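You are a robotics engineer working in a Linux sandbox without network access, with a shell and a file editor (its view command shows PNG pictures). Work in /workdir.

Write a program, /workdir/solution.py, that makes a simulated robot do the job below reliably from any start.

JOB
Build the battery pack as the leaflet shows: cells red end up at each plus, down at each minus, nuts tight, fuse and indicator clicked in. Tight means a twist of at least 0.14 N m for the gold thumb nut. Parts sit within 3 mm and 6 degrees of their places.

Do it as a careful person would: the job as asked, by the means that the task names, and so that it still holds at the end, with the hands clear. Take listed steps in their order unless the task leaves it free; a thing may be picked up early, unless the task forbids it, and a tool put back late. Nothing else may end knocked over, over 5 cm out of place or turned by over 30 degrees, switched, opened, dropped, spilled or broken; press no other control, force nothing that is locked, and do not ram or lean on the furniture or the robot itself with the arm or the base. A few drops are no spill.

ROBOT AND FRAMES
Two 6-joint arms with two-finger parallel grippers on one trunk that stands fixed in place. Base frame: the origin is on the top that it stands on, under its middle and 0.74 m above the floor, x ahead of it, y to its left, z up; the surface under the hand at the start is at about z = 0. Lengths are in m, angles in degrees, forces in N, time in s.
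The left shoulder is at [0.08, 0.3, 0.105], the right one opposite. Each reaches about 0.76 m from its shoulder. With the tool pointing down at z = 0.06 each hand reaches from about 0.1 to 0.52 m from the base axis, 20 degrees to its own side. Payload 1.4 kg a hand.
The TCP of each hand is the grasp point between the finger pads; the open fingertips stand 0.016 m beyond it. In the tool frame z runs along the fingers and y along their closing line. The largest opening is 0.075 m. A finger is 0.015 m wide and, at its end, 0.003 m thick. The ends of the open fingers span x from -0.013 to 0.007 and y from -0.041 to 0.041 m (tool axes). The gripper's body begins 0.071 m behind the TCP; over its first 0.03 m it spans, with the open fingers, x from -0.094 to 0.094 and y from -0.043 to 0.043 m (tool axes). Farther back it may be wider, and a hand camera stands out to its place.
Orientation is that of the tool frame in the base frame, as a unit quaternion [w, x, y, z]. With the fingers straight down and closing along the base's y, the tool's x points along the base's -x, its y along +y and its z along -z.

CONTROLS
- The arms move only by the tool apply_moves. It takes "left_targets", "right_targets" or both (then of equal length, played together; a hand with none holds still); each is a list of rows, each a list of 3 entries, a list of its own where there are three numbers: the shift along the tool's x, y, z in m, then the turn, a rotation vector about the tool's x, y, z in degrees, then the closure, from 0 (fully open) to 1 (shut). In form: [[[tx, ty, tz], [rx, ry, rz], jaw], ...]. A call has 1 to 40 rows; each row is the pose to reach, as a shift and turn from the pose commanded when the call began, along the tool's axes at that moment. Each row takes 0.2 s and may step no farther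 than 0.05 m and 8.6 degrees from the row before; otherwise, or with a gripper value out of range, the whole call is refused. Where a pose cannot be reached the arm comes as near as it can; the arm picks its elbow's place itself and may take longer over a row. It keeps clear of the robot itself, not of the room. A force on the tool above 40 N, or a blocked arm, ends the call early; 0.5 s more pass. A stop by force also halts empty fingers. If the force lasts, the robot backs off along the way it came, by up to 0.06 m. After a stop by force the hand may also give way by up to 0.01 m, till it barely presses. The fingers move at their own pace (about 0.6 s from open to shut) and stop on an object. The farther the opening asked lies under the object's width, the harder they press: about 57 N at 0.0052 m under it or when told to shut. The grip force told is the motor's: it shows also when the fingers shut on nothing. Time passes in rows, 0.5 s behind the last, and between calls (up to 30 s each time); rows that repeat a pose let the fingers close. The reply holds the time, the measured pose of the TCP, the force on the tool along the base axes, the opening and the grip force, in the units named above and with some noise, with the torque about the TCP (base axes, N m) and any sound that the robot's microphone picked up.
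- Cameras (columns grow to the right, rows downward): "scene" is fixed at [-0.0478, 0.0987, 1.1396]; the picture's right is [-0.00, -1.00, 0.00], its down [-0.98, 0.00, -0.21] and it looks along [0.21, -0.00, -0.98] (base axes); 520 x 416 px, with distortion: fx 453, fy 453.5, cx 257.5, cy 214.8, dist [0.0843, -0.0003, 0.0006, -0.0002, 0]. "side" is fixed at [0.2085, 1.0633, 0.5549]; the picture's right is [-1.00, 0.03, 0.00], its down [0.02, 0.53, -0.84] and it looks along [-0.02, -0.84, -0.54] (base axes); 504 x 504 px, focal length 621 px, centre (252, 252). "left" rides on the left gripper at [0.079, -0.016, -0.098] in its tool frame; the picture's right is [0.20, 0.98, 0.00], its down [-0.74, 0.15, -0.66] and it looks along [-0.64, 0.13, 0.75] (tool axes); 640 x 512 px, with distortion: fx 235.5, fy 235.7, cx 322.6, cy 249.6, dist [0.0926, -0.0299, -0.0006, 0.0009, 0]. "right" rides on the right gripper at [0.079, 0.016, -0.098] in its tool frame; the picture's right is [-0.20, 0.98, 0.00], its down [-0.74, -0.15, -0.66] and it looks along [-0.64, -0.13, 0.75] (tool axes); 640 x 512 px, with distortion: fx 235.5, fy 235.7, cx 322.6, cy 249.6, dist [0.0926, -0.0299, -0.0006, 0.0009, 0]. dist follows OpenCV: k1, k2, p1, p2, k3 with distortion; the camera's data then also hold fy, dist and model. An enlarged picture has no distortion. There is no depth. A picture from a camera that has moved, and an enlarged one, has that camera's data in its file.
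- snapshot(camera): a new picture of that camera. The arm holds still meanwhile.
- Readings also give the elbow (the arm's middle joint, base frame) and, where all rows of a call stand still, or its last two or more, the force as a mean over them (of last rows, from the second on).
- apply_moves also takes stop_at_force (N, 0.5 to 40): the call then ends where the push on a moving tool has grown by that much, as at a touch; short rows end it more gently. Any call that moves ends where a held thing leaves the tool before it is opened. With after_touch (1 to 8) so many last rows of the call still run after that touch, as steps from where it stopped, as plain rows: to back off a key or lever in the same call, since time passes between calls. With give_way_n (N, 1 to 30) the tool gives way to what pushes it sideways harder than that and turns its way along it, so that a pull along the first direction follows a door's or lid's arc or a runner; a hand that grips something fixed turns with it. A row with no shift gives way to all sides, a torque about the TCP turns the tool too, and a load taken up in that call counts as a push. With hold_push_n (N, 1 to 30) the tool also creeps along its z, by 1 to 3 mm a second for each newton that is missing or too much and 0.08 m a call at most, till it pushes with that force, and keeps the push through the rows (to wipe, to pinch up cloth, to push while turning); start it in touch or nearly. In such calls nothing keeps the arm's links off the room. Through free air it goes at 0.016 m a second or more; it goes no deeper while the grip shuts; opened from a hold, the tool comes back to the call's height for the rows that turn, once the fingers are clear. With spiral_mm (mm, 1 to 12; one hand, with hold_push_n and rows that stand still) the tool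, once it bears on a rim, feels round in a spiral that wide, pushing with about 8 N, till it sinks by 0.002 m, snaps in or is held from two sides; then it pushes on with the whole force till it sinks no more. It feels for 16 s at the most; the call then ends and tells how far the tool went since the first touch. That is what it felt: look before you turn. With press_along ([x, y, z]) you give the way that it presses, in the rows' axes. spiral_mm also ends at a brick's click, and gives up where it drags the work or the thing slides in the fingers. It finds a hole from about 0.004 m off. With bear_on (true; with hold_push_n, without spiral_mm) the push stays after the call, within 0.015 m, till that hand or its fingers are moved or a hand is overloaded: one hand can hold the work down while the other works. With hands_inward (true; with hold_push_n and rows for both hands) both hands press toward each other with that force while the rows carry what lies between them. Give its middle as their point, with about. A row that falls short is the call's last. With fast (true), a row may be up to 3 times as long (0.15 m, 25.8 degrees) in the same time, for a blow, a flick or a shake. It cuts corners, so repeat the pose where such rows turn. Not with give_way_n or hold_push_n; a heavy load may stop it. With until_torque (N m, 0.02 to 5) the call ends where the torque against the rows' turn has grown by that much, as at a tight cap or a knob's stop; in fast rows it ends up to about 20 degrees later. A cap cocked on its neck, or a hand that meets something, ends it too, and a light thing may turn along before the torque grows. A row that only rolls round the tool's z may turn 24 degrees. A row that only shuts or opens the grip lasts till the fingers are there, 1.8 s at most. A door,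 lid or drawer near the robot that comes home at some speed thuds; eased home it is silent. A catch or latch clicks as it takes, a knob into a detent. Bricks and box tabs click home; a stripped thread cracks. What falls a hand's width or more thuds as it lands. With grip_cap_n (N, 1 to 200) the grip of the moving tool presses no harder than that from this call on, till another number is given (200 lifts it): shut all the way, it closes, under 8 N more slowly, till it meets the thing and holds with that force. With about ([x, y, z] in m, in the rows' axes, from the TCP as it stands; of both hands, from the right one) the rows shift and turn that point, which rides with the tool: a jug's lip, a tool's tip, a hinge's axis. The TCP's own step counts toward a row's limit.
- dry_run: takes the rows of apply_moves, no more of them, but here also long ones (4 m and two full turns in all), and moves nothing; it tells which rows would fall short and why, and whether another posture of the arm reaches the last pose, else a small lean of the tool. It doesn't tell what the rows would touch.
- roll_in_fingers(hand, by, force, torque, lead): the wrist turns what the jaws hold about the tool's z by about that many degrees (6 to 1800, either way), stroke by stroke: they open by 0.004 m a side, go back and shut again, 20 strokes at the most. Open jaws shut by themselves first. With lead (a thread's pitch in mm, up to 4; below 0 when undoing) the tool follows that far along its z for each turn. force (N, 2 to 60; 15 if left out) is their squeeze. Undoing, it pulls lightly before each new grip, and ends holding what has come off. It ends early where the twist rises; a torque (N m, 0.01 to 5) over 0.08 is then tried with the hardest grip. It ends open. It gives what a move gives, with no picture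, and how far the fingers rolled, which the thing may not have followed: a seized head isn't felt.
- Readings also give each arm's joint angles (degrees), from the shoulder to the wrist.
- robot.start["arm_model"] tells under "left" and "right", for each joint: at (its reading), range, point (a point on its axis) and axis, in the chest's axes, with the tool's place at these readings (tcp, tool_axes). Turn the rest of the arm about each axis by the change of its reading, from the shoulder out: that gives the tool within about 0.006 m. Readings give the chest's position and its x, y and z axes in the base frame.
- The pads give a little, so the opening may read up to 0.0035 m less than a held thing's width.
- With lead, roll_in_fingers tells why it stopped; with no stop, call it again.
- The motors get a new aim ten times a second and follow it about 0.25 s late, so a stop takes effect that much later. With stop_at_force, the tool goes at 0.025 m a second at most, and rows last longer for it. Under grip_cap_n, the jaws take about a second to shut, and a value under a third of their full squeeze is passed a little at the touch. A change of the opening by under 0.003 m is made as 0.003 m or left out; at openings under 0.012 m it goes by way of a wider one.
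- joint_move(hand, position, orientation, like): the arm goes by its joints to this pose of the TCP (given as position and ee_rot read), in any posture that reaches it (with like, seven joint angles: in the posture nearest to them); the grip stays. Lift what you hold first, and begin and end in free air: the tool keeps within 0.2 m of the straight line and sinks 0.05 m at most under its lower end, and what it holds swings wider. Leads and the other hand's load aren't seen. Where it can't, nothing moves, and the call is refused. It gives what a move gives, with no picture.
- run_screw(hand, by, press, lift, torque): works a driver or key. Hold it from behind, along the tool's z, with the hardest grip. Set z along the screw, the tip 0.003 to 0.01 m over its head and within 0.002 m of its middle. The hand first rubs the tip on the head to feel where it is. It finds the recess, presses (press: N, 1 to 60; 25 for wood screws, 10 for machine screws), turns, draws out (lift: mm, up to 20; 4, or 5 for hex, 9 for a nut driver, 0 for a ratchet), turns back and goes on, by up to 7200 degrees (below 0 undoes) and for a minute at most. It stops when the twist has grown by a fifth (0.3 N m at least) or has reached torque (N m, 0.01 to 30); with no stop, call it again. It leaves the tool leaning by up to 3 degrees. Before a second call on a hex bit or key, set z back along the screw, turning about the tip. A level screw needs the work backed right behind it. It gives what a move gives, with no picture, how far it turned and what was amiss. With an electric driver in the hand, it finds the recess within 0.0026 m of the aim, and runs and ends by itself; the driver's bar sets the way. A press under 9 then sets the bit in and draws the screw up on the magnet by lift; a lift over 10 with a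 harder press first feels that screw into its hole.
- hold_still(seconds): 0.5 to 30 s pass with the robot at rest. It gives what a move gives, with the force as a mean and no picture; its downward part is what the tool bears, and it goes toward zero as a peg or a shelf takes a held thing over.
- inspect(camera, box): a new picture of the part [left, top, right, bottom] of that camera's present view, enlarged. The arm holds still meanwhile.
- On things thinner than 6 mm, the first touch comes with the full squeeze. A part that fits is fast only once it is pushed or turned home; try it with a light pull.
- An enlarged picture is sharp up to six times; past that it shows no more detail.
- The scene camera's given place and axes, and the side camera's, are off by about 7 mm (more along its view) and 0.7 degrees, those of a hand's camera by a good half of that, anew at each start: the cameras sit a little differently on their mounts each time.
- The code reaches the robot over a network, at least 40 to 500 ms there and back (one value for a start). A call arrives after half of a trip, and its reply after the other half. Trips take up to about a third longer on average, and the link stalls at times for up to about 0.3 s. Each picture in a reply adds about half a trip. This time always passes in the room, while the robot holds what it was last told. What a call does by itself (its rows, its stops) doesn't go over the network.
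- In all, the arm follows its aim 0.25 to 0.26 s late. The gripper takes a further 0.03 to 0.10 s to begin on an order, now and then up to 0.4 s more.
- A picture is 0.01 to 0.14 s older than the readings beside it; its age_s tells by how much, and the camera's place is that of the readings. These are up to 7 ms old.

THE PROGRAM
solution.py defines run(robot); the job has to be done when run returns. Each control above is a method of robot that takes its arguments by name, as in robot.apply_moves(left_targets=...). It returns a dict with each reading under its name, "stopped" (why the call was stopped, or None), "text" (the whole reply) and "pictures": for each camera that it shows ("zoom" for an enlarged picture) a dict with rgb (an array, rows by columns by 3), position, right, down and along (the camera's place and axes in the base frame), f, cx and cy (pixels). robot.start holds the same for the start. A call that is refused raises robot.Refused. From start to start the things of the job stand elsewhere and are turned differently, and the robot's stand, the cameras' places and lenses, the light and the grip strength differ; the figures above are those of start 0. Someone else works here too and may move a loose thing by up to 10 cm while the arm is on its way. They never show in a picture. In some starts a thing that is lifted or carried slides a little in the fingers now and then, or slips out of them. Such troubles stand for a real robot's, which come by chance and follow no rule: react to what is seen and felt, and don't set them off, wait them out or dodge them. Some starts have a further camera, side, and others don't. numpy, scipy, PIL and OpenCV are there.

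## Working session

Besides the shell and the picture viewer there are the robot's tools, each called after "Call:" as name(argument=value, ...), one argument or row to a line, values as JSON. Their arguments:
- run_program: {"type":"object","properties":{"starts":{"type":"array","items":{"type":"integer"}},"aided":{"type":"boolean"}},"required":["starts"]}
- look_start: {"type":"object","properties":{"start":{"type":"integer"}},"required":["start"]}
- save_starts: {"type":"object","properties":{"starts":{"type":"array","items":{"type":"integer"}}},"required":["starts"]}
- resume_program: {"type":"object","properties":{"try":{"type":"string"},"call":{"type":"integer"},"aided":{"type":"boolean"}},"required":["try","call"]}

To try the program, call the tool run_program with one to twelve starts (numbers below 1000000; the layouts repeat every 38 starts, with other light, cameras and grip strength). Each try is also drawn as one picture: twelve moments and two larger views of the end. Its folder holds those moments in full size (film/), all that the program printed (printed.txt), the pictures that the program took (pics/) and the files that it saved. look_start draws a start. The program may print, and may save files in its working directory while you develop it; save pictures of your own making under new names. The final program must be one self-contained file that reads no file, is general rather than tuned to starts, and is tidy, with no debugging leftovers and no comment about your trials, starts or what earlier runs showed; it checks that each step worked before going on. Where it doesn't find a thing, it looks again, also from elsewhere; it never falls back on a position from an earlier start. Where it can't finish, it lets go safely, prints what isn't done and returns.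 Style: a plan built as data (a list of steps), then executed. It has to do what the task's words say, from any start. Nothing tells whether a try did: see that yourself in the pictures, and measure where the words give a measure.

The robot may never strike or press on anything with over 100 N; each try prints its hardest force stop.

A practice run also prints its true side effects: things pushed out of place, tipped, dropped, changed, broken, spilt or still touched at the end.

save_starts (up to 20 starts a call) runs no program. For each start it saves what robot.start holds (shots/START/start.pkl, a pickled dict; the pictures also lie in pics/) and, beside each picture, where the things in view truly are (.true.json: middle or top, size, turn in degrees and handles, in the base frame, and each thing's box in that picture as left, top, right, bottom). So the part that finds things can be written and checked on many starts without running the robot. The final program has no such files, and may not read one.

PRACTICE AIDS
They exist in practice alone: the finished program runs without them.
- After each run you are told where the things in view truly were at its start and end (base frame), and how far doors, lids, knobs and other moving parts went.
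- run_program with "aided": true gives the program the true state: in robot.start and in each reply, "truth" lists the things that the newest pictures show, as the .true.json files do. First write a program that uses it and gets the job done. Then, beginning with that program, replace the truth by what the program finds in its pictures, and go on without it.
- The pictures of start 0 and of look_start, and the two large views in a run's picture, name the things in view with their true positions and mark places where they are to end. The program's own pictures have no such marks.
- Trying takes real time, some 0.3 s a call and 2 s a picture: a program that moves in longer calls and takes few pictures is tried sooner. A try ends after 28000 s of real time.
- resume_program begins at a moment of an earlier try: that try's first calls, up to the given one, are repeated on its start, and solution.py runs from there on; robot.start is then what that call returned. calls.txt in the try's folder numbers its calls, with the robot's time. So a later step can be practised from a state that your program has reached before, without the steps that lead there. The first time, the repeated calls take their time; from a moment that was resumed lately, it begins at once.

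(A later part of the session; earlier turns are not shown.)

```bash
cd /workdir && cat src/k_seat.py
```

```text
from j_work import *

# ------------------------------------------- seating, pressing and screwing

PITCH = 0.001
RISING_TWIST, TIGHT_TWIST = 0.11, 0.2
TURNED_ALONG = 2
PRESSES = (6, 10, 13, 16, 19, 22, 25, 28, 31)
RUNNING_GRIP, STEADYING_PUSH = 15, 10
NEARLY_DOWN, DOWN_AT_MOST = 0.0015, 0.0024


class Seating:
    """One part on its way into its seat."""

    def __init__(self, hands, step, thing, arm):
        self.hands, self.bench, self.step, self.thing, self.arm = hands, hands.bench, step, thing, arm
        self.on = self.bench.all_of(step.on)[0]
        self.seat = step.seat
        self.seer = arm
        corners = thing.shape.corners
        self.bottom = corners[(corners @ step.seat[2, :3]).argsort()[:24]]
        for each in self.bench.arms:
            each.heard = ""

    @property
    def clicked(self):
        return self.step.firm and any(word in self.arm.heard for word in ("snap", "click"))

    def tool(self, height):
        return raised(self.on.pose @ self.seat, height) @ inv(self.thing.T)

    def height(self):
        return (inv(self.on.pose) @ self.thing.pose)[2, 3] - self.seat[2, 3]

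    def astray(self, wander=np.zeros(3)):
        """How far the part's foot is to the side of its way in."""
        miss = carry(self.thing.pose, self.bottom) - carry(self.on.pose @ self.seat, self.bottom) - wander
        return np.linalg.norm(miss[:, :2], axis=1).max()

    def doubt(self):
        """How unsure it is where the part's foot is, seen from above."""
        frame = self.on.frame().inverse() @ self.thing.frame()
        A = frame.T[:2, :3] @ adjoint(pose(-self.bottom.mean(0)))[:3]
        return math.sqrt(np.linalg.eigvalsh(A @ self.bench.belief.spread(frame) @ A.T)[-1])

    def look(self, arm, wide=False, untouched=False):
        """Measure the part and the pack in one picture."""
        pack = [thing for thing in self.bench.pack() if thing is not self.thing]
        points = corners_of([self.thing])
        points = corners_of(pack + [self.thing]) if wide else box_round(np.vstack([points, points - self.height() * Z]), 0.025)
        part, *found = self.hands.look(arm, [self.thing] + pack, points, [self.thing] * untouched)
        large = [state for thing, state in zip(pack, found) if thing.shape.radius > LARGE]
        if wide and large[0] == MISSING and SEEN not in large:
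            self.bench.lose(pack[0])
            raise Trouble("the base is not where it was")
        return part

    def hemmed_in(self):
        """Whether the other arm stands where this one has to go, to press the part home or to leave it."""
        home = self.arm.pressing(self.tool(-0.005), self.thing.T[:3, 3], PRESSES[-3 if self.step.firm else 0])
        return "other arm" in self.arm.rehearse([home, self.arm.aim_for(self.tool(0.035))])

    def look_from_aside(self):
        """Find the other hand's camera a place from which it sees the part."""
        other, places = self.bench.other(self.arm), [self.arm.camera.pose[:3, 3]]
        while self.seer is self.arm and len(places) < 3 and self.hands.visit(other, [self.thing, self.on], places):
            places.append(other.camera.pose[:3, 3])
            self.look(other, wide=True, untouched=True)
            if (self.look(other, untouched=True) == SEEN or len(places) == 3) and not self.hemmed_in():
                self.seer = other
        if self.seer is self.arm:
            self.hands.park(other)

    def line_up(self, twin):
        """Bring the part over its seat, and measure both."""
        arm, clear = self.arm, self.step.clear
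        self.seat = self.step.seat @ twin
        self.hands.park(self.bench.other(arm))
        self.hands.go(arm, self.tool(clear))
        self.thing.bound_for = self.step
        self.hands.check_held(arm)
        self.look(arm, wide=True)
        if self.thing.shape.radius > LARGE:
            arm.glide(self.tool(clear + 0.004) @ pose((0, 0.035 * np.sign(arm.camera.T[1, 3]), 0)), 0.01)
            self.look(arm, wide=True)
        if arm.chain.room(arm.readings_for(np.array([self.tool(clear), self.tool(0)]))).min() < 0.3:
            raise Moved(f"the {self.thing.kind.name} has shifted in the fingers")
        arm.glide(self.tool(clear), 0.006)
        arm.settle(self.tool(clear), carry(self.thing.T, self.bottom), within=0.001, tries=3)

    def enter(self, wander):
        """Creep down to the seat's mouth and on, steering sideways; True if the part goes in."""
        arm, mouth = self.arm, self.step.mouth
        aim = self.height()
        for _ in range(16):
            above = self.height() - mouth
            if above < -0.002 or aim < mouth - 0.008:
                break
            aim -= 0.0006 if 0.0005 < above < 0.004 and self.astray(wander) > self.step.play else 0.003
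            arm.steer(shifted(self.tool(self.height()), wander), shifted(self.tool(aim), wander))
            self.note("creep", self.height(), self.astray())
        return self.height() < mouth - 0.0015

    def lower(self):
        """Let the part down as far as it goes freely."""
        step = self.step
        for beyond in (0.004, 0.009):
            if self.height() > step.let_go + 0.001:
                self.arm.glide(self.tool(step.let_go - beyond), 0.003)
                self.note("down", self.height(), self.astray())

    def goes_in(self, wander):
        """Try the seat once. A push fit that has found the mouth is pressed, since only that shows whether it goes in."""
        step = self.step
        if self.enter(wander):
            self.lower()
        elif step.firm:
            self.arm.bear_down(self.tool(self.height() - 0.001), self.thing.T[:3, 3], 5)
        self.look(self.seer)
        self.note("seen", self.height(), self.astray())
        if step.firm and not self.clicked and self.height() < step.mouth - 0.0002:
            height = self.height()
            self.press(lambda sunk: self.tool(height - sunk), self.thing.T[:3, 3])
            if not self.clicked and self.look(self.seer) == MISSING:
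                raise Trouble(f"the {self.thing.kind.name} has turned in the fingers")
            self.note("firm", self.height(), self.astray())
        return self.clicked or self.height() < step.let_go + step.spare

    def insert(self, twin):
        """Line the held part up and lower it in; on a miss, lift it, look again and try a little aside."""
        arm, step = self.arm, self.step
        self.line_up(twin)
        over, wander = min(step.mouth + 0.008, step.clear), np.zeros(3)
        try:
            for attempt in range(8):
                arm.glide(self.tool(over), 0.005)
                arm.settle(self.tool(over), carry(self.thing.T, self.bottom), within=0.0008, tries=2)
                self.hands.check_grip(arm)
                self.look(arm)
                self.note("doubt", self.height(), self.doubt())
                if attempt >= 2 or self.doubt() > step.play / 2:
                    self.look_from_aside()
                if self.goes_in(wander):
                    return
                wander = np.r_[self.bench.rng.normal(0, 0.0002 * attempt, 2), 0]
            raise Trouble(f"the {self.thing.kind.name} does not go in")
        except Trouble:
            if arm.held and self.clicked:
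                return
            if arm.held:
                self.bench.misgivings.append((arm, arm.grip_now()))
                arm.glide(raised(arm.pose, step.clear - self.height()), 0.005)
            raise

    def press(self, tool, point):
        """Press harder and harder till the click is heard; tool(sunk) is the tool's pose for the part so far down."""
        arm, start, extra = self.arm, self.arm.pose[2, 3], 0.0
        arm.trim = np.zeros(6)
        with contextlib.suppress(Trouble):
            for force in PRESSES:
                arm.bear_down(tool(start - arm.pose[2, 3] + 0.001), point, force + extra)
                extra = float(np.clip(extra + 0.6 * (force - arm.force[2]), -4, 4))
                self.note("press", start - arm.pose[2, 3], force / 1000)
                if self.clicked or start - arm.pose[2, 3] > 0.009:
                    break
            arm.bear_down(tool(start - arm.pose[2, 3]), point, 0)

    def press_on_top(self):
        """Press the part home with the shut fingertips."""
        bench, thing = self.bench, self.thing
        options = []
        for arm, yaw, tilt in itertools.product(bench.arms, range(0, 360, 45), (0, 15, -15, 30, -30, 45, -45)):
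            tip = np.array([1.0 if tilt == 0 else 6.5 if tilt < 0 else -4.5, 0, 16.4]) * MM
            tool = thing.pose @ pose((0, 0, thing.shape.corners[:, 2].max()), rot(Z, yaw) @ rot(Y, tilt) @ DOWN) @ pose(-tip)
            q = arm.readings_for(np.array([raised(tool, -0.005), raised(tool, 0.02)]))
            if arm.chain.room(q).min() > JOINT_ROOM:
                pressing = q[:1] + arm.lean(q[0], tip, 24)
                cost = strain(arm.chain.room(q).min()) + crowding(bench.room(arm, q, 0, bench.obstacles([thing])).min())
                cost += 8 * (min(arm.chain.room(pressing)[0], bench.self_room(arm, pressing, hand_skin(arm.side, 0)[0])[0]) < 0)
                options.append((cost + abs(tilt) / 15, arm, inv(thing.pose) @ tool, tip))
        cost, arm, touch, tip = min(options, key=lambda option: option[0], default=(np.inf,) * 4)
        if np.isinf(cost):
            raise Trouble(f"no hand can press on the {thing.kind.name}")
        self.arm = self.seer = arm
        self.hands.park(bench.other(arm))
        self.hands.go(arm, raised(thing.pose @ touch, 0.02), 0.03)
        self.look(arm)
        arm.set_jaws(0)
        tool = thing.pose @ touch
        arm.glide(raised(tool, 0.005), 0.004)
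        arm.settle(raised(tool, 0.005), [tip], within=0.0008, tries=3)
        arm.glide(raised(tool, -0.002), 0.002)
        height = arm.pose[2, 3] - tool[2, 3]
        self.press(lambda sunk: raised(tool, height - sunk), tip)
        arm.glide(raised(arm.pose, 0.025), 0.006)
        arm.set_jaws(0.04)
        self.expect(0 if self.clicked else self.height())

    def expect(self, height):
        aside = 0.15 if self.thing.kind is NUT else 0.4
        spread = spread_of((aside, aside, 0.5 if self.clicked else 1.0), (0.4, 0.4, 0.01 if self.thing.kind.round else 0.3))
        self.thing.reset(raised(self.seat, height), spread, self.on)
        self.thing.step = self.step

    def leave(self, height=0.0):
        """Let the part go and rise clear of it."""
        self.hands.release(self.arm, self.on)
        self.expect(height)
        self.arm.glide(raised(self.arm.pose, 0.028), 0.006)

    def confirm(self):
        """Make sure that the part is to be seen at its seat."""
        found = self.look(self.seer)
        for arm in (self.arm, self.bench.other(self.arm)):
            if found != SEEN and self.hands.visit(arm, [self.thing]):
                found = self.look(arm)
        if found == MISSING:
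            self.bench.lose(self.thing)
            raise Trouble(f"the {self.thing.kind.name} is not in its seat")
        self.note("home", self.height(), self.astray())


class Screwing:
    """Turns a nut on its stud, stroke by stroke."""

    def __init__(self, hands, nut):
        self.hands, self.bench, self.nut = hands, hands.bench, nut
        self.arm = self.grasp = self.first = self.last = None
        self.twists, self.tight, self.push = [], False, 0

    def height(self):
        return self.nut.T[2, 3] - self.nut.step.seat[2, 3]

    def sweep(self, arm, grasp):
        """The angles between which an arm can turn the nut with a grasp, the greater first."""
        angles = np.arange(-360, 360, 6.0)
        q = arm.readings_for(raised(self.nut.pose @ spin(Z, angles) @ grasp, np.array([0, 0.025])[:, None, None]))
        free = (arm.chain.room(q).min(0) > 3) & np.r_[True, np.abs(np.diff(q[0], axis=0)).max(1) < 30]
        if free.any():
            free[free] = self.bench.room(arm, q[0][free], 36, self.bench.obstacles([self.nut])) > 0.0005
        labels, count = ndimage.label(free)
        runs = [angles[labels == k + 1] for k in range(count)]
        return [(run[-1], run[0]) for run in runs]

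    def turn(self, start, end, rise, step=16, push=0, **options):
        """Swing the tool round the stud, so far above the grasp; gives the angle reached, less if the fingers slip off."""
        angles = np.linspace(start, end, math.ceil(abs(end - start) / step) + 1)[1:]
        try:
            self.arm.follow([self.arm.aim_for(self.tool(a, rise), push) for a in angles], **options)
        except Slipped:
            return min(np.linspace(start, end, 60)[:-1], key=lambda a: gap(self.tool(a, rise), self.arm.pose)[1])
        return end

    def tool(self, turned_to, rise):
        return raised(self.nut.pose @ spin(Z, turned_to) @ self.grasp, rise)

    def catch_thread(self, arm, grasp):
        """With the grip that set the nut on, turn it back a little and then on."""
        self.arm, self.grasp = arm, grasp
        for first, last in self.sweep(arm, grasp):
            if last <= 0 <= first:
                arm.trim = np.zeros(6)
                if self.turn(0, first, -0.004, fast=True) == first:
                    self.turn(first, last, -0.004, fast=True)

    def come_to(self):
        """Choose the hand and the grasp with the longest stroke, and set the open fingers round the nut."""
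        grasps = [(raised(grip.T, 0.0015), grip.cost) for grip in NUT.grips if grip.T[2, 2] < -0.6]
        options = [((first - last) * (1 - 0.12 * cost), arm, grasp, first, last) for arm in self.bench.arms
                   for grasp, cost in grasps for first, last in self.sweep(arm, grasp)]
        merit, self.arm, self.grasp, self.first, self.last = max(options, key=lambda option: option[0], default=(0,) * 5)
        if merit < 20:
            raise Trouble("no hand can turn the nut")
        self.hands.park(self.bench.other(self.arm))
        self.hands.go(self.arm, self.tool(self.first, 0.025), 0.036)
        found = self.look(0.04, must_show=True)
        self.come_level(self.first, 0.016, 0.0015)
        if self.look(0.01)[-1] == found[-1] == MISSING:
            self.bench.lose(self.nut)
            raise Trouble("the nut is not on its stud")

    def look(self, margin, must_show=False):
        things = [self.nut.parent] + self.bench.all_of(BRIDGE) + [self.nut]
        found = self.hands.look(self.arm, things, box_round(corners_of([self.nut]), margin))
        if SEEN not in found[1:] and (must_show or found.count(MISSING) > 1):
            self.bench.lose(self.nut.parent)
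            raise Trouble("the pack is not where it was")
        return found

    def look_at_pack(self):
        """Look while allowing that the pack has turned along."""
        A = adjoint(self.nut.T)
        self.nut.parent.loosen(A @ spread_of((1, 1, 0.01), (0.01, 0.01, 1.5)) @ A.T)
        self.hands.look(self.arm, [self.nut.parent] + self.bench.all_of(BRIDGE), box_round(corners_of([self.nut]), 0.02))

    def wrench(self, end):
        """Turn on by steps, shorter as the twist rises, till the nut is tight; gives the angle reached.

        A pack that turns along is pushed down from then on, and proves the nut tight only if it turns even so."""
        arm, twists, start = self.arm, self.twists, self.nut.parent.pose
        at = to = self.first
        dragged = False
        while at == to > end and not (self.tight or dragged):
            to = max(at - (4 if max(twists[-3:], default=RISING_TWIST) >= RISING_TWIST else 12), end)
            at = self.turn(at, to, 0 if self.push else -0.003, 8, self.push)
            twists.append(arm.torque @ arm.pose[:3, 2] / arm.pose[2, 2])
            self.look_at_pack()
            dragged = gap(start, self.nut.parent.pose)[1] > TURNED_ALONG
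            self.tight = (len(twists) >= 9 and min(twists[-5::2]) > TIGHT_TWIST
                          or dragged and self.push > 0 and max(twists[-3:]) > TIGHT_TWIST)
        if dragged:
            self.push = STEADYING_PUSH
        return at

    def come_level(self, at, rise, within):
        self.arm.glide(self.tool(at, rise), 0.005)
        self.arm.settle(self.tool(at, rise), within=within, tries=2)

    def stroke(self, most, tighten):
        """Grip, turn by so many degrees at most, let go and swing back well over the bridge, looking from both ends."""
        arm, end = self.arm, max(self.last, self.first - most)
        self.come_level(self.first, 0, 0.001)
        arm.set_jaws(0, grip_cap_n=200 if tighten else RUNNING_GRIP)
        if abs(arm.width - NUT.grips[0].width) > 0.004:
            raise Trouble(f"the fingers shut to {in_mm(arm.width)} mm on the nut")
        trim, arm.trim = arm.trim, np.zeros(6)
        at = self.wrench(end) if tighten else self.turn(self.first, end, -0.003, fast=True)
        self.nut.T = raised(self.nut.T, -min(PITCH * (self.first - at) / 360, self.height()))
        self.nut.loosen(spread_of((0.02, 0.02, 0.15), (0.05, 0.05, 0.01)))
        arm.trim = trim
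        arm.glide(self.tool(at, 0))
        arm.set_jaws(0.036)
        self.look(0.02 if tighten else 0.008)
        self.come_level(at, 0.004, 0.002)
        self.turn(at, self.first, 0.004, 22, fast=True)
        self.look(0.02 if tighten else 0.008)
        self.note(self.first - at, self.twists)

    def run_down(self):
        """Turn the nut lightly till it is nearly down, or sinks no more."""
        self.come_to()
        heights, span = [self.height()], math.ceil(600 / (self.first - self.last))
        while heights[-1] > NEARLY_DOWN + 0.0002 and not (len(heights) > span and heights[-1 - span] - heights[-1] < 0.0003):
            self.stroke((heights[-1] - NEARLY_DOWN) / PITCH * 360, tighten=False)
            heights.append(self.height())
        self.rise()
        if heights[-1] > DOWN_AT_MOST:
            raise Trouble("the nut does not run down")

    def tighten(self):
        """Give the nut up to two thirds of a turn with the full grip; True if it has come tight and is down."""
        self.come_to()
        self.twists, self.tight = [], False
        for done in np.arange(0, 200, self.first - self.last):
            if not self.tight:
                self.stroke(240 - done, tighten=True)
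        self.rise()
        return self.tight and self.height() < DOWN_AT_MOST

    def rise(self):
        self.arm.glide(raised(self.arm.pose, 0.025), 0.006)

    def note(self, *_):
        pass


Seating.note = Screwing.note
```

```bash
cd /workdir && ls runs | grep -E '^0(4[0-9]|5[0-9])_' | sed -E 's/_start/ /' | awk '{a[$1]=a[$1]" "$2"("$2%38")"} END{for(k in a) print k, a[k]}' | sort; python3 dev/build.py dev; tail -5 solution.py; df -h /workdir | tail -1
```

```text
040  10(10) 19(19) 3(3) 31(31)
041  19(19) 24(24) 25(25) 3(3) 30(30) 31(31)
042  19(19)
043  19(19)
044  19(19)
045  19(19)
046  19(19)
047  19(19)
048  40(2) 43(5) 47(9) 50(12) 56(18) 58(20)
049  11(11) 13(13) 15(15) 16(16) 17(17) 21(21) 23(23) 40(2) 50(12) 56(18)
050  50(12) 56(18)
051  16(16) 17(17) 19(19) 21(21) 23(23) 25(25) 3(3) 30(30) 31(31) 40(2) 47(9) 58(20)
052  21(21) 23(23) 25(25) 3(3) 31(31) 47(9)
053  49(11) 51(13) 53(15) 54(16) 55(17) 59(21) 61(23) 64(26) 65(27) 66(28) 67(29) 70(32)
054  66(28)
055  61(23) 66(28) 70(32) 72(34) 74(36) 75(37) 76(0) 78(2) 81(5) 85(9) 88(12) 94(18)
3101 lines
        try:
            for step in make_plan()[first:last]: job.carry_out(step); log('>>> done',step.text)
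            job.clear_hands()
        except Exception: log(traceback.format_exc()); raise
    return go
/dev/vda        252G   28G   54G  35% /
```

Call:
run_program(
  starts=[115,118,120,121,122,124,128,133,136,138,147,149],
)

```text
start 115: the program ran to its end; ended at 1517 s after 1289 calls; force stops 0; side effects: none; picture: runs/056_start115/film.png
truly, at the start (base frame, m): pack base middle [0.248, 0.064, 0.046], turned 57.0 degrees; lithium cell middle [0.314, -0.148, 0.033], turned -176.0 degrees; lithium cell middle [0.381, -0.167, 0.037], turned -111.0 degrees; lithium cell middle [0.363, -0.216, 0.037], turned -111.0 degrees; lithium cell middle [0.45, -0.138, 0.037], turned -111.0 degrees; lithium cell middle [0.432, -0.186, 0.037], turned -111.0 degrees; lithium cell middle [0.285, -0.35, 0.033], turned 144.0 degrees; spacer frame middle [0.338, 0.285, 0.02], turned -89.0 degrees; contact bridge middle [0.408, 0.287, 0.021], turned -89.0 degrees; gold thumb nut middle [0.153, -0.095, 0.007], turned -1.0 degrees; gold thumb nut middle [0.28, -0.238, 0.007], turned -159.0 degrees; plug-in fuse middle [0.259, 0.351, 0.015], turned -68.0 degrees; charge indicator middle [0.237, 0.219, 0.008], turned -108.0 degrees; frame rest middle [0.373, 0.286, 0.008], turned -89.0 degrees; cell block middle [0.406, -0.177, 0.008], turned -111.0 degrees; fuse holder middle [0.269, 0.327, 0.005], turned -68.0 degrees
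truly, at the end (base frame, m): pack base middle [0.248, 0.064, 0.046], turned 55.0 degrees; lithium cell middle [0.267, 0.092, 0.04], turned -71.0 degrees; lithium cell middle [0.254, 0.073, 0.04], turned -149.0 degrees; lithium cell middle [0.228, 0.035, 0.04], turned 135.0 degrees; lithium cell middle [0.28, 0.111, 0.04], turned -136.0 degrees; lithium cell middle [0.241, 0.054, 0.04], turned -146.0 degrees; spacer frame middle [0.248, 0.063, 0.052], turned -125.0 degrees; contact bridge middle [0.247, 0.064, 0.078], turned 55.0 degrees; gold thumb nut middle [0.201, -0.004, 0.089], turned -75.0 degrees; gold thumb nut middle [0.294, 0.131, 0.089], turned 99.0 degrees; plug-in fuse middle [0.227, 0.034, 0.088], turned -125.0 degrees; charge indicator middle [0.264, 0.089, 0.087], turned 56.0 degrees; fuse holder middle [0.268, 0.327, 0.005], turned -66.0 degrees; keypad board middle [0.29, -0.585, 0.027], turned -90.0 degrees; plate rest middle [0.33, -0.585, 0.009], turned -90.0 degrees; switch plate middle [0.37, -0.585, 0.021], turned -90.0 degrees
END calls 1289 t 1516.8 real 3213

start 118: the program ran to its end; ended at 1676 s after 1371 calls; force stops 0; side effects: none; picture: runs/056_start118/film.png
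truly, at the start (base frame, m): pack base middle [0.264, 0.012, 0.046], turned 93.0 degrees; lithium cell middle [0.353, -0.147, 0.037], turned -65.0 degrees; lithium cell middle [0.375, -0.194, 0.037], turned -65.0 degrees; lithium cell middle [0.397, -0.242, 0.037], turned -65.0 degrees; lithium cell middle [0.402, -0.125, 0.037], turned -65.0 degrees; lithium cell middle [0.424, -0.172, 0.037], turned -65.0 degrees; lithium cell middle [0.446, -0.219, 0.037], turned -65.0 degrees; spacer frame middle [0.382, 0.33, 0.02], turned -100.0 degrees; contact bridge middle [0.451, 0.318, 0.021], turned -100.0 degrees; gold thumb nut middle [0.186, 0.005, 0.007], turned 18.0 degrees; gold thumb nut middle [0.182, -0.107, 0.007], turned -96.0 degrees; plug-in fuse middle [0.234, 0.372, 0.005], turned 91.0 degrees; charge indicator middle [0.308, 0.294, 0.008], turned -123.0 degrees; frame rest middle [0.417, 0.324, 0.008], turned -100.0 degrees; cell block middle [0.4, -0.183, 0.008], turned -65.0 degrees; fuse holder middle [0.255, 0.275, 0.005], turned -90.0 degrees
truly, at the end (base frame, m): pack base middle [0.27, 0.011, 0.046], turned 90.0 degrees; lithium cell middle [0.27, -0.047, 0.04], turned 9.0 degrees; lithium cell middle [0.27, 0.046, 0.04], turned -20.0 degrees; lithium cell middle [0.27, 0.023, 0.04], turned -160.0 degrees; lithium cell middle [0.27, -0.001, 0.04], turned -142.0 degrees; lithium cell middle [0.27, -0.023, 0.04], turned -145.0 degrees; lithium cell middle [0.27, 0.068, 0.04], turned -115.0 degrees; spacer frame middle [0.27, 0.011, 0.052], turned 90.0 degrees; contact bridge middle [0.269, 0.011, 0.078], turned 90.0 degrees; gold thumb nut middle [0.27, -0.071, 0.089], turned -89.0 degrees; gold thumb nut middle [0.27, 0.093, 0.089],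 turned -91.0 degrees; plug-in fuse middle [0.269, -0.025, 0.088], turned 90.0 degrees; charge indicator middle [0.27, 0.041, 0.087], turned 90.0 degrees; fuse holder middle [0.255, 0.275, 0.005], turned -90.0 degrees; keypad board middle [0.29, -0.585, 0.027], turned -90.0 degrees; plate rest middle [0.33, -0.585, 0.009], turned -90.0 degrees
END calls 1371 t 1675.6 real 3364

start 120: the program ran to its end; ended at 2158 s after 1429 calls; force stops 0; side effects: none; picture: runs/056_start120/film.png
truly, at the start (base frame, m): pack base middle [0.33, -0.052, 0.046], turned -84.0 degrees; lithium cell middle [0.384, -0.262, 0.037], turned -82.0 degrees; lithium cell middle [0.391, -0.313, 0.037], turned -82.0 degrees; lithium cell middle [0.399, -0.365, 0.037], turned -82.0 degrees; lithium cell middle [0.437, -0.254, 0.037], turned -82.0 degrees; lithium cell middle [0.445, -0.305, 0.037], turned -82.0 degrees; lithium cell middle [0.296, -0.389, 0.033], turned -160.0 degrees; spacer frame middle [0.353, 0.261, 0.02], turned -122.0 degrees; contact bridge middle [0.413, 0.224, 0.021], turned -122.0 degrees; gold thumb nut middle [0.263, -0.2, 0.007], turned -103.0 degrees; gold thumb nut middle [0.13, -0.279, 0.007], turned -98.0 degrees; plug-in fuse middle [0.193, 0.186, 0.005], turned -175.0 degrees; charge indicator middle [0.132, 0.18, 0.008], turned 135.0 degrees; cell block middle [0.418, -0.309, 0.008], turned -82.0 degrees; frame rest middle [0.383, 0.242, 0.008], turned -122.0 degrees; fuse holder middle [0.255, 0.175, 0.005], turned -90.0 degrees
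truly, at the end (base frame, m): pack base middle [0.329, -0.052, 0.046], turned -86.0 degrees; lithium cell middle [0.329, -0.041, 0.04], turned -47.0 degrees; lithium cell middle [0.327, -0.018, 0.04], turned -155.0 degrees; lithium cell middle [0.334, -0.11, 0.04], turned -169.0 degrees; lithium cell middle [0.332, -0.087, 0.04], turned -62.0 degrees; lithium cell middle [0.33, -0.064, 0.04], turned -154.0 degrees; lithium cell middle [0.325, 0.005, 0.04], turned -51.0 degrees; spacer frame middle [0.33, -0.053, 0.052], turned 94.0 degrees; contact bridge middle [0.329, -0.053, 0.078], turned -86.0 degrees; gold thumb nut middle [0.323, 0.029, 0.089], turned -2.0 degrees; gold thumb nut middle [0.336, -0.134, 0.089], turned -159.0 degrees; plug-in fuse middle [0.327, -0.017, 0.088], turned 94.0 degrees; charge indicator middle [0.332, -0.083, 0.087], turned -86.0 degrees; blue plug middle [0.201, 0.629, 0.007], turned -90.0 degrees; fuse holder middle [0.255, 0.175, 0.005], turned -90.0 degrees; signal generator middle [0.325, 0.675, 0.048], turned -90.0 degrees
END calls 1429 t 2158.0 real 3770

start 121: the program ran to its end; ended at 1559 s after 1287 calls; force stops 0; side effects: none; picture: runs/056_start121/film.png
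truly, at the start (base frame, m): pack base middle [0.268, 0.024, 0.046], turned 3.0 degrees; lithium cell middle [0.355, -0.056, 0.037], turned -96.0 degrees; lithium cell middle [0.349, -0.107, 0.037], turned -96.0 degrees; lithium cell middle [0.344, -0.159, 0.037], turned -96.0 degrees; lithium cell middle [0.409, -0.062, 0.037], turned -96.0 degrees; lithium cell middle [0.403, -0.113, 0.037], turned -96.0 degrees; lithium cell middle [0.397, -0.165, 0.037], turned -96.0 degrees; spacer frame middle [0.266, 0.238, 0.02], turned -99.0 degrees; contact bridge middle [0.335, 0.226, 0.021], turned -99.0 degrees; gold thumb nut middle [0.202, -0.166, 0.007], turned 174.0 degrees; gold thumb nut middle [0.255, -0.172, 0.007], turned -100.0 degrees; plug-in fuse middle [0.154, 0.246, 0.005], turned 79.0 degrees; charge indicator middle [0.142, 0.108, 0.008], turned -84.0 degrees; frame rest middle [0.3, 0.232, 0.008], turned -99.0 degrees; cell block middle [0.376, -0.11, 0.008], turned -96.0 degrees; fuse holder middle [0.205, 0.225, 0.005], turned -90.0 degrees
truly, at the end (base frame, m): pack base middle [0.268, 0.023, 0.046], turned 3.0 degrees; lithium cell middle [0.211, 0.019, 0.04], turned -123.0 degrees; lithium cell middle [0.257, 0.023, 0.041], turned -62.0 degrees; lithium cell middle [0.28, 0.024, 0.041], turned 68.0 degrees; lithium cell middle [0.303, 0.025, 0.041], turned -77.0 degrees; lithium cell middle [0.233, 0.021, 0.04], turned -127.0 degrees; lithium cell middle [0.325, 0.026, 0.041], turned 114.0 degrees; spacer frame middle [0.268, 0.023, 0.052], turned 3.0 degrees; contact bridge middle [0.268, 0.023, 0.078], turned 3.0 degrees; gold thumb nut middle [0.35, 0.028, 0.09], turned -60.0 degrees; gold thumb nut middle [0.186, 0.018, 0.089],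 turned 107.0 degrees; plug-in fuse middle [0.232, 0.021, 0.088], turned 3.0 degrees; charge indicator middle [0.298, 0.024, 0.087], turned 3.0 degrees; keypad board middle [0.24, -0.635, 0.027], turned -90.0 degrees; fuse holder middle [0.205, 0.225, 0.005], turned -90.0 degrees; plate rest middle [0.28, -0.635, 0.009], turned -90.0 degrees
cell red end down at minus 3: the left arm was stopped: stopped in row 6 (left hand): the held thing left the tool; the commanded pose is now the measured one
END calls 1287 t 1559.2 real 3065

start 122: the program ran to its end; ended at 1412 s after 1351 calls; force stops 0; side effects: none; picture: runs/056_start122/film.png
truly, at the start (base frame, m): pack base middle [0.355, -0.228, 0.046], turned -130.0 degrees; lithium cell middle [0.201, -0.367, 0.033], turned 69.0 degrees; lithium cell middle [0.338, -0.475, 0.037], turned -90.0 degrees; lithium cell middle [0.308, -0.592, 0.033], turned 93.0 degrees; lithium cell middle [0.297, -0.394, 0.033], turned 126.0 degrees; lithium cell middle [0.392, -0.475, 0.037], turned -90.0 degrees; lithium cell middle [0.491, -0.551, 0.033], turned -34.0 degrees; spacer frame middle [0.332, 0.026, 0.02], turned -88.0 degrees; contact bridge middle [0.402, 0.028, 0.021], turned -88.0 degrees; gold thumb nut middle [0.176, -0.44, 0.007], turned 128.0 degrees; gold thumb nut middle [0.123, -0.5, 0.007], turned -122.0 degrees; plug-in fuse middle [0.203, -0.075, 0.005], turned -23.0 degrees; charge indicator middle [0.122, -0.042, 0.008], turned 169.0 degrees; signal generator middle [0.325, 0.475, 0.048], turned -90.0 degrees; cell block middle [0.365, -0.475, 0.008], turned -90.0 degrees; blue plug middle [0.201, 0.429, 0.007], turned -90.0 degrees
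truly, at the end (base frame, m): pack base middle [0.357, -0.228, 0.046], turned -129.0 degrees; lithium cell middle [0.364, -0.219, 0.04], turned 44.0 degrees; lithium cell middle [0.35, -0.237, 0.041], turned 111.0 degrees; lithium cell middle [0.379, -0.202, 0.04], turned -118.0 degrees; lithium cell middle [0.394, -0.184, 0.04], turned 56.0 degrees; lithium cell middle [0.321, -0.272, 0.041], turned 111.0 degrees; lithium cell middle [0.335, -0.255, 0.04], turned -134.0 degrees; spacer frame middle [0.357, -0.228, 0.052], turned -129.0 degrees; contact bridge middle [0.357, -0.228, 0.078], turned -130.0 degrees; gold thumb nut middle [0.409, -0.165, 0.089], turned 143.0 degrees; gold thumb nut middle [0.305, -0.291, 0.089], turned -63.0 degrees; plug-in fuse middle [0.38, -0.2, 0.088], turned 50.0 degrees; charge indicator middle [0.338, -0.251, 0.087], turned -130.0 degrees; blue plug middle [0.201, 0.429, 0.007], turned -90.0 degrees; signal generator middle [0.325, 0.475, 0.048], turned -90.0 degrees; cell block middle [0.365, -0.475, 0.008], turned -90.0 degrees
cell red end up at plus 1: the cell is not where it was
indicator clicked in: the indicator has not clicked in
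END calls 1351 t 1411.5 real 2909

start 124: the program ran to its end; ended at 1564 s after 1277 calls; force stops 0; side effects: none; picture: runs/056_start124/film.png
truly, at the start (base frame, m): pack base middle [0.272, 0.079, 0.046], turned -44.0 degrees; lithium cell middle [0.306, -0.103, 0.037], turned -84.0 degrees; lithium cell middle [0.312, -0.155, 0.037], turned -84.0 degrees; lithium cell middle [0.317, -0.206, 0.037], turned -84.0 degrees; lithium cell middle [0.36, -0.097, 0.037], turned -84.0 degrees; lithium cell middle [0.365, -0.149, 0.037], turned -84.0 degrees; lithium cell middle [0.26, -0.335, 0.033], turned 126.0 degrees; spacer frame middle [0.38, 0.282, 0.02], turned -85.0 degrees; contact bridge middle [0.45, 0.289, 0.021], turned -85.0 degrees; gold thumb nut middle [0.228, -0.103, 0.007], turned -95.0 degrees; gold thumb nut middle [0.104, -0.166, 0.007], turned 131.0 degrees; plug-in fuse middle [0.239, 0.391, 0.005], turned -35.0 degrees; charge indicator middle [0.248, 0.24, 0.011], turned 15.0 degrees; frame rest middle [0.415, 0.286, 0.008], turned -85.0 degrees; fuse holder middle [0.275, 0.24, 0.005], turned -95.0 degrees; cell block middle [0.338, -0.152, 0.008], turned -84.0 degrees
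truly, at the end (base frame, m): pack base middle [0.27, 0.079, 0.046], turned -44.0 degrees; lithium cell middle [0.229, 0.119, 0.041], turned -67.0 degrees; lithium cell middle [0.296, 0.055, 0.04], turned -52.0 degrees; lithium cell middle [0.312, 0.039, 0.04], turned -137.0 degrees; lithium cell middle [0.262, 0.087, 0.04], turned -67.0 degrees; lithium cell middle [0.246, 0.102, 0.04], turned -76.0 degrees; lithium cell middle [0.279, 0.071, 0.04], turned 84.0 degrees; spacer frame middle [0.271, 0.079, 0.052], turned -44.0 degrees; contact bridge middle [0.271, 0.08, 0.078], turned -44.0 degrees; gold thumb nut middle [0.211, 0.135, 0.09], turned -116.0 degrees; gold thumb nut middle [0.33, 0.022, 0.089], turned 150.0 degrees; plug-in fuse middle [0.244, 0.105, 0.088], turned -44.0 degrees; charge indicator middle [0.293, 0.059, 0.087], turned -44.0 degrees; keypad board middle [0.29, -0.585, 0.027], turned -90.0 degrees; fuse holder middle [0.275, 0.24, 0.005], turned -95.0 degrees; plate rest middle [0.33, -0.585, 0.009], turned -90.0 degrees
fuse clicked in: the fuse was moved to where it can be gripped
END calls 1277 t 1564.2 real 3174

start 128: the program ran to its end; ended at 1329 s after 1253 calls; force stops 0; side effects: none; picture: runs/056_start128/film.png
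truly, at the start (base frame, m): pack base middle [0.363, 0.174, 0.046], turned -70.0 degrees; lithium cell middle [0.37, -0.026, 0.037], turned -89.0 degrees; lithium cell middle [0.371, -0.078, 0.037], turned -89.0 degrees; lithium cell middle [0.371, -0.13, 0.037], turned -89.0 degrees; lithium cell middle [0.424, -0.026, 0.037], turned -89.0 degrees; lithium cell middle [0.425, -0.078, 0.037], turned -89.0 degrees; lithium cell middle [0.425, -0.13, 0.037], turned -89.0 degrees; spacer frame middle [0.38, 0.432, 0.02], turned -84.0 degrees; contact bridge middle [0.449, 0.439, 0.021], turned -84.0 degrees; gold thumb nut middle [0.146, -0.008, 0.007], turned -56.0 degrees; gold thumb nut middle [0.212, -0.044, 0.007], turned 6.0 degrees; plug-in fuse middle [0.158, 0.327, 0.005], turned 143.0 degrees; charge indicator middle [0.186, 0.206, 0.008], turned -93.0 degrees; frame rest middle [0.415, 0.436, 0.008], turned -84.0 degrees; fuse holder middle [0.255, 0.375, 0.005], turned -90.0 degrees; switch plate middle [0.37, -0.485, 0.021], turned -90.0 degrees
truly, at the end (base frame, m): pack base middle [0.364, 0.175, 0.046], turned -69.0 degrees; lithium cell middle [0.344, 0.229, 0.041], turned -98.0 degrees; lithium cell middle [0.376, 0.142, 0.04], turned -53.0 degrees; lithium cell middle [0.368, 0.164, 0.04], turned -84.0 degrees; lithium cell middle [0.36, 0.185, 0.041], turned -68.0 degrees; lithium cell middle [0.351, 0.207, 0.04], turned 169.0 degrees; lithium cell middle [0.384, 0.121, 0.04], turned 7.0 degrees; spacer frame middle [0.364, 0.175, 0.052], turned 111.0 degrees; contact bridge middle [0.364, 0.175, 0.078], turned -69.0 degrees; gold thumb nut middle [0.393, 0.098, 0.089], turned 77.0 degrees; gold thumb nut middle [0.335, 0.251, 0.089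], turned 22.0 degrees; plug-in fuse middle [0.351, 0.209, 0.088], turned 111.0 degrees; charge indicator middle [0.375, 0.147, 0.087], turned -69.0 degrees; fuse holder middle [0.255, 0.375, 0.005], turned -90.0 degrees; keypad board middle [0.29, -0.485, 0.027], turned -90.0 degrees; plate rest middle [0.33, -0.485, 0.009], turned -90.0 degrees
END calls 1253 t 1328.5 real 2759

start 133: the program ran to its end; ended at 1814 s after 1680 calls; force stops 0; side effects: none; picture: runs/056_start133/film.png
truly, at the start (base frame, m): pack base middle [0.215, -0.005, 0.046], turned -87.0 degrees; lithium cell middle [0.231, -0.208, 0.037], turned -78.0 degrees; lithium cell middle [0.242, -0.259, 0.037], turned -78.0 degrees; lithium cell middle [0.253, -0.31, 0.037], turned -78.0 degrees; lithium cell middle [0.284, -0.197, 0.037], turned -78.0 degrees; lithium cell middle [0.295, -0.248, 0.037], turned -78.0 degrees; lithium cell middle [0.306, -0.299, 0.037], turned -78.0 degrees; spacer frame middle [0.263, 0.263, 0.02], turned -92.0 degrees; contact bridge middle [0.333, 0.261, 0.021], turned -92.0 degrees; gold thumb nut middle [0.078, -0.05, 0.007], turned -93.0 degrees; gold thumb nut middle [0.064, -0.175, 0.007], turned 36.0 degrees; plug-in fuse middle [0.074, 0.142, 0.015], turned -55.0 degrees; charge indicator middle [0.145, 0.217, 0.008], turned -99.0 degrees; frame rest middle [0.298, 0.262, 0.008], turned -92.0 degrees; cell block middle [0.268, -0.253, 0.008], turned -78.0 degrees; leaflet middle [0.562, -0.047, 0.133], turned -84.0 degrees
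truly, at the end (base frame, m): pack base middle [0.218, -0.002, 0.046], turned -88.0 degrees; lithium cell middle [0.217, 0.009, 0.04], turned -135.0 degrees; lithium cell middle [0.216, 0.032, 0.04], turned -140.0 degrees; lithium cell middle [0.221, -0.06, 0.04], turned -144.0 degrees; lithium cell middle [0.215, 0.055, 0.04], turned 94.0 degrees; lithium cell middle [0.219, -0.036, 0.04], turned -31.0 degrees; lithium cell middle [0.218, -0.014, 0.04], turned -159.0 degrees; spacer frame middle [0.217, -0.002, 0.052], turned -87.0 degrees; contact bridge middle [0.218, -0.002, 0.078], turned -88.0 degrees; gold thumb nut middle [0.214, 0.079, 0.089], turned 148.0 degrees; gold thumb nut middle [0.221, -0.084, 0.089], turned -12.0 degrees; plug-in fuse middle [0.217, 0.034, 0.088], turned -88.0 degrees; charge indicator middle [0.22, -0.032, 0.087], turned -88.0 degrees; cell block middle [0.268, -0.253, 0.008], turned -78.0 degrees; keypad board middle [0.24, -0.635, 0.027], turned -90.0 degrees; frame rest middle [0.298, 0.262, 0.008], turned -92.0 degrees
cell red end up at plus 1: the right arm was stopped: stopped in row 6 (right hand): the held thing left the tool; the commanded pose is now the measured one
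cell red end up at plus 1: the cell is not where it was
cell red end down at minus 3: the cell does not go in
nut 2 on its stud: the nut was moved to where it can be gripped
END calls 1680 t 1814.2 real 3409

start 136: the program ran to its end; ended at 1478 s after 1311 calls; force stops 0; side effects: none; picture: runs/056_start136/film.png
truly, at the start (base frame, m): pack base middle [0.2, 0.068, 0.046], turned -156.0 degrees; lithium cell middle [0.351, -0.099, 0.037], turned -92.0 degrees; lithium cell middle [0.349, -0.151, 0.037], turned -92.0 degrees; lithium cell middle [0.348, -0.203, 0.037], turned -92.0 degrees; lithium cell middle [0.405, -0.1, 0.037], turned -92.0 degrees; lithium cell middle [0.403, -0.152, 0.037], turned -92.0 degrees; lithium cell middle [0.205, -0.129, 0.033], turned 101.0 degrees; spacer frame middle [0.291, 0.252, 0.02], turned -98.0 degrees; contact bridge middle [0.36, 0.242, 0.021], turned -98.0 degrees; gold thumb nut middle [0.128, -0.128, 0.007], turned 31.0 degrees; gold thumb nut middle [0.275, -0.136, 0.007], turned -71.0 degrees; plug-in fuse middle [0.12, 0.209, 0.005], turned -30.0 degrees; charge indicator middle [0.177, 0.19, 0.008], turned -83.0 degrees; frame rest middle [0.326, 0.247, 0.008], turned -98.0 degrees; cell block middle [0.376, -0.152, 0.008], turned -92.0 degrees; fuse holder middle [0.205, 0.275, 0.005], turned -90.0 degrees
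truly, at the end (base frame, m): pack base middle [0.2, 0.069, 0.046], turned -157.0 degrees; lithium cell middle [0.211, 0.073, 0.041], turned -53.0 degrees; lithium cell middle [0.169, 0.055, 0.04], turned -158.0 degrees; lithium cell middle [0.148, 0.046, 0.04], turned -141.0 degrees; lithium cell middle [0.232, 0.083, 0.04], turned -4.0 degrees; lithium cell middle [0.19, 0.065, 0.041], turned -5.0 degrees; lithium cell middle [0.253, 0.092, 0.041], turned -160.0 degrees; spacer frame middle [0.201, 0.069, 0.052], turned 24.0 degrees; contact bridge middle [0.201, 0.068, 0.078], turned -157.0 degrees; gold thumb nut middle [0.276, 0.102, 0.089], turned 27.0 degrees; gold thumb nut middle [0.125, 0.036, 0.089], turned 36.0 degrees; plug-in fuse middle [0.234, 0.083, 0.088], turned 23.0 degrees; charge indicator middle [0.173, 0.056, 0.087], turned -157.0 degrees; keypad board middle [0.24, -0.585, 0.027], turned -90.0 degrees; fuse holder middle [0.205, 0.275, 0.005], turned -90.0 degrees; plate rest middle [0.28, -0.585, 0.009], turned -90.0 degrees
nut 2 on its stud: the nut is not where it was
fuse clicked in: the fuse was moved to where it can be gripped
END calls 1311 t 1478.1 real 2832

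start 138: the program ran to its end; ended at 1654 s after 1233 calls; force stops 0; side effects: none; picture: runs/056_start138/film.png
truly, at the start (base frame, m): pack base middle [0.296, 0.081, 0.046], turned -35.0 degrees; lithium cell middle [0.162, 0.019, 0.033], turned 161.0 degrees; lithium cell middle [0.308, -0.066, 0.033], turned -37.0 degrees; lithium cell middle [0.338, -0.227, 0.037], turned -90.0 degrees; lithium cell middle [0.474, -0.085, 0.033], turned 151.0 degrees; lithium cell middle [0.392, -0.175, 0.037], turned -90.0 degrees; lithium cell middle [0.507, -0.164, 0.033], turned 59.0 degrees; spacer frame middle [0.346, 0.328, 0.02], turned -78.0 degrees; contact bridge middle [0.414, 0.342, 0.021], turned -78.0 degrees; gold thumb nut middle [0.197, -0.098, 0.007], turned -114.0 degrees; gold thumb nut middle [0.132, -0.138, 0.007], turned -98.0 degrees; plug-in fuse middle [0.238, 0.277, 0.015], turned -99.0 degrees; charge indicator middle [0.2, 0.231, 0.011], turned -9.0 degrees; frame rest middle [0.38, 0.335, 0.008], turned -78.0 degrees; cell block middle [0.365, -0.175, 0.008], turned -90.0 degrees; fuse holder middle [0.234, 0.251, 0.005], turned -99.0 degrees
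truly, at the end (base frame, m): pack base middle [0.296, 0.08, 0.046], turned -36.0 degrees; lithium cell middle [0.25, 0.114, 0.041], turned -100.0 degrees; lithium cell middle [0.287, 0.087, 0.04], turned -13.0 degrees; lithium cell middle [0.342, 0.046, 0.04], turned -142.0 degrees; lithium cell middle [0.324, 0.06, 0.04], turned 176.0 degrees; lithium cell middle [0.305, 0.073, 0.04], turned -82.0 degrees; lithium cell middle [0.268, 0.101, 0.04], turned -51.0 degrees; spacer frame middle [0.296, 0.08, 0.052], turned -36.0 degrees; contact bridge middle [0.296, 0.08, 0.078], turned -36.0 degrees; gold thumb nut middle [0.229, 0.128, 0.089], turned -123.0 degrees; gold thumb nut middle [0.362, 0.032, 0.089], turned -121.0 degrees; plug-in fuse middle [0.267, 0.101, 0.088], turned 144.0 degrees; charge indicator middle [0.321, 0.063, 0.087], turned -37.0 degrees; keypad board middle [0.29, -0.585, 0.027], turned -90.0 degrees; fuse holder middle [0.233, 0.251, 0.005], turned -98.0 degrees; plate rest middle [0.33, -0.585, 0.009], turned -90.0 degrees
END calls 1233 t 1653.4 real 3283

start 147: the program ran to its end; ended at 1947 s after 1305 calls; force stops 0; side effects: none; picture: runs/056_start147/film.png
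truly, at the start (base frame, m): pack base middle [0.289, 0.449, 0.046], turned 8.0 degrees; lithium cell middle [0.356, 0.295, 0.037], turned -109.0 degrees; lithium cell middle [0.339, 0.246, 0.037], turned -109.0 degrees; lithium cell middle [0.322, 0.196, 0.037], turned -109.0 degrees; lithium cell middle [0.407, 0.277, 0.037], turned -109.0 degrees; lithium cell middle [0.39, 0.228, 0.037], turned -109.0 degrees; lithium cell middle [0.374, 0.179, 0.037], turned -109.0 degrees; spacer frame middle [0.346, 0.744, 0.02], turned -101.0 degrees; contact bridge middle [0.415, 0.731, 0.021], turned -101.0 degrees; gold thumb nut middle [0.245, 0.329, 0.007], turned -121.0 degrees; gold thumb nut middle [0.248, 0.274, 0.007], turned -150.0 degrees; plug-in fuse middle [0.166, 0.687, 0.005], turned -155.0 degrees; charge indicator middle [0.079, 0.603, 0.008], turned -82.0 degrees; cell block middle [0.365, 0.237, 0.008], turned -109.0 degrees; switch plate middle [0.37, -0.185, 0.021], turned -90.0 degrees; plate rest middle [0.33, -0.185, 0.009], turned -90.0 degrees
truly, at the end (base frame, m): pack base middle [0.289, 0.449, 0.046], turned 8.0 degrees; lithium cell middle [0.232, 0.441, 0.041], turned -71.0 degrees; lithium cell middle [0.323, 0.454, 0.04], turned -162.0 degrees; lithium cell middle [0.3, 0.451, 0.041], turned 160.0 degrees; lithium cell middle [0.278, 0.448, 0.041], turned -71.0 degrees; lithium cell middle [0.255, 0.444, 0.041], turned 117.0 degrees; lithium cell middle [0.346, 0.457, 0.04], turned -32.0 degrees; spacer frame middle [0.289, 0.449, 0.052], turned -172.0 degrees; contact bridge middle [0.288, 0.45, 0.078], turned 8.0 degrees; gold thumb nut middle [0.207, 0.438, 0.09], turned -97.0 degrees; gold thumb nut middle [0.37, 0.46, 0.089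], turned -138.0 degrees; plug-in fuse middle [0.253, 0.445, 0.088], turned -172.0 degrees; charge indicator middle [0.318, 0.454, 0.087], turned 8.0 degrees; keypad case middle [0.33, -0.43, 0.011], turned -90.0 degrees; fuse holder middle [0.255, 0.675, 0.005], turned -90.0 degrees; keypad board middle [0.29, -0.185, 0.027], turned -90.0 degrees
fuse clicked in: the fuse is not where it was
END calls 1305 t 1946.7 real 3457

start 149: the program ran to its end; ended at 1512 s after 1278 calls; force stops 1, the hardest at 40 N; side effects: none; picture: runs/056_start149/film.png
truly, at the start (base frame, m): pack base middle [0.25, 0.053, 0.046], turned -152.0 degrees; lithium cell middle [0.382, -0.01, 0.033], turned -70.0 degrees; lithium cell middle [0.275, -0.214, 0.037], turned -104.0 degrees; lithium cell middle [0.262, -0.264, 0.037], turned -104.0 degrees; lithium cell middle [0.378, -0.055, 0.033], turned -165.0 degrees; lithium cell middle [0.328, -0.227, 0.037], turned -104.0 degrees; lithium cell middle [0.485, -0.091, 0.033], turned 117.0 degrees; spacer frame middle [0.343, 0.316, 0.02], turned -95.0 degrees; contact bridge middle [0.412, 0.31, 0.021], turned -95.0 degrees; gold thumb nut middle [0.225, -0.069, 0.007], turned -150.0 degrees; gold thumb nut middle [0.135, -0.217, 0.007], turned -157.0 degrees; plug-in fuse middle [0.203, 0.201, 0.005], turned 39.0 degrees; charge indicator middle [0.276, 0.171, 0.008], turned -114.0 degrees; frame rest middle [0.378, 0.313, 0.008], turned -95.0 degrees; cell block middle [0.302, -0.22, 0.008], turned -104.0 degrees; fuse holder middle [0.255, 0.275, 0.005], turned -90.0 degrees
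truly, at the end (base frame, m): pack base middle [0.249, 0.054, 0.046], turned -153.0 degrees; lithium cell middle [0.3, 0.08, 0.041], turned -73.0 degrees; lithium cell middle [0.28, 0.07, 0.041], turned 87.0 degrees; lithium cell middle [0.198, 0.028, 0.04], turned 176.0 degrees; lithium cell middle [0.26, 0.059, 0.041], turned -167.0 degrees; lithium cell middle [0.239, 0.049, 0.041], turned 41.0 degrees; lithium cell middle [0.219, 0.039, 0.04], turned 159.0 degrees; spacer frame middle [0.249, 0.054, 0.052], turned -153.0 degrees; contact bridge middle [0.249, 0.054, 0.078], turned -153.0 degrees; gold thumb nut middle [0.322, 0.091, 0.09], turned -48.0 degrees; gold thumb nut middle [0.176, 0.017, 0.089], turned -100.0 degrees; plug-in fuse middle [0.281, 0.07, 0.088], turned -153.0 degrees; charge indicator middle [0.222, 0.04, 0.087], turned -153.0 degrees; fuse holder middle [0.255, 0.275, 0.005], turned -90.0 degrees; keypad board middle [0.29, -0.585, 0.027], turned -90.0 degrees; plate rest middle [0.33, -0.585, 0.009], turned -90.0 degrees
cell red end up at plus 1: the cell is not where it was
END calls 1278 t 1511.6 real 2955
```

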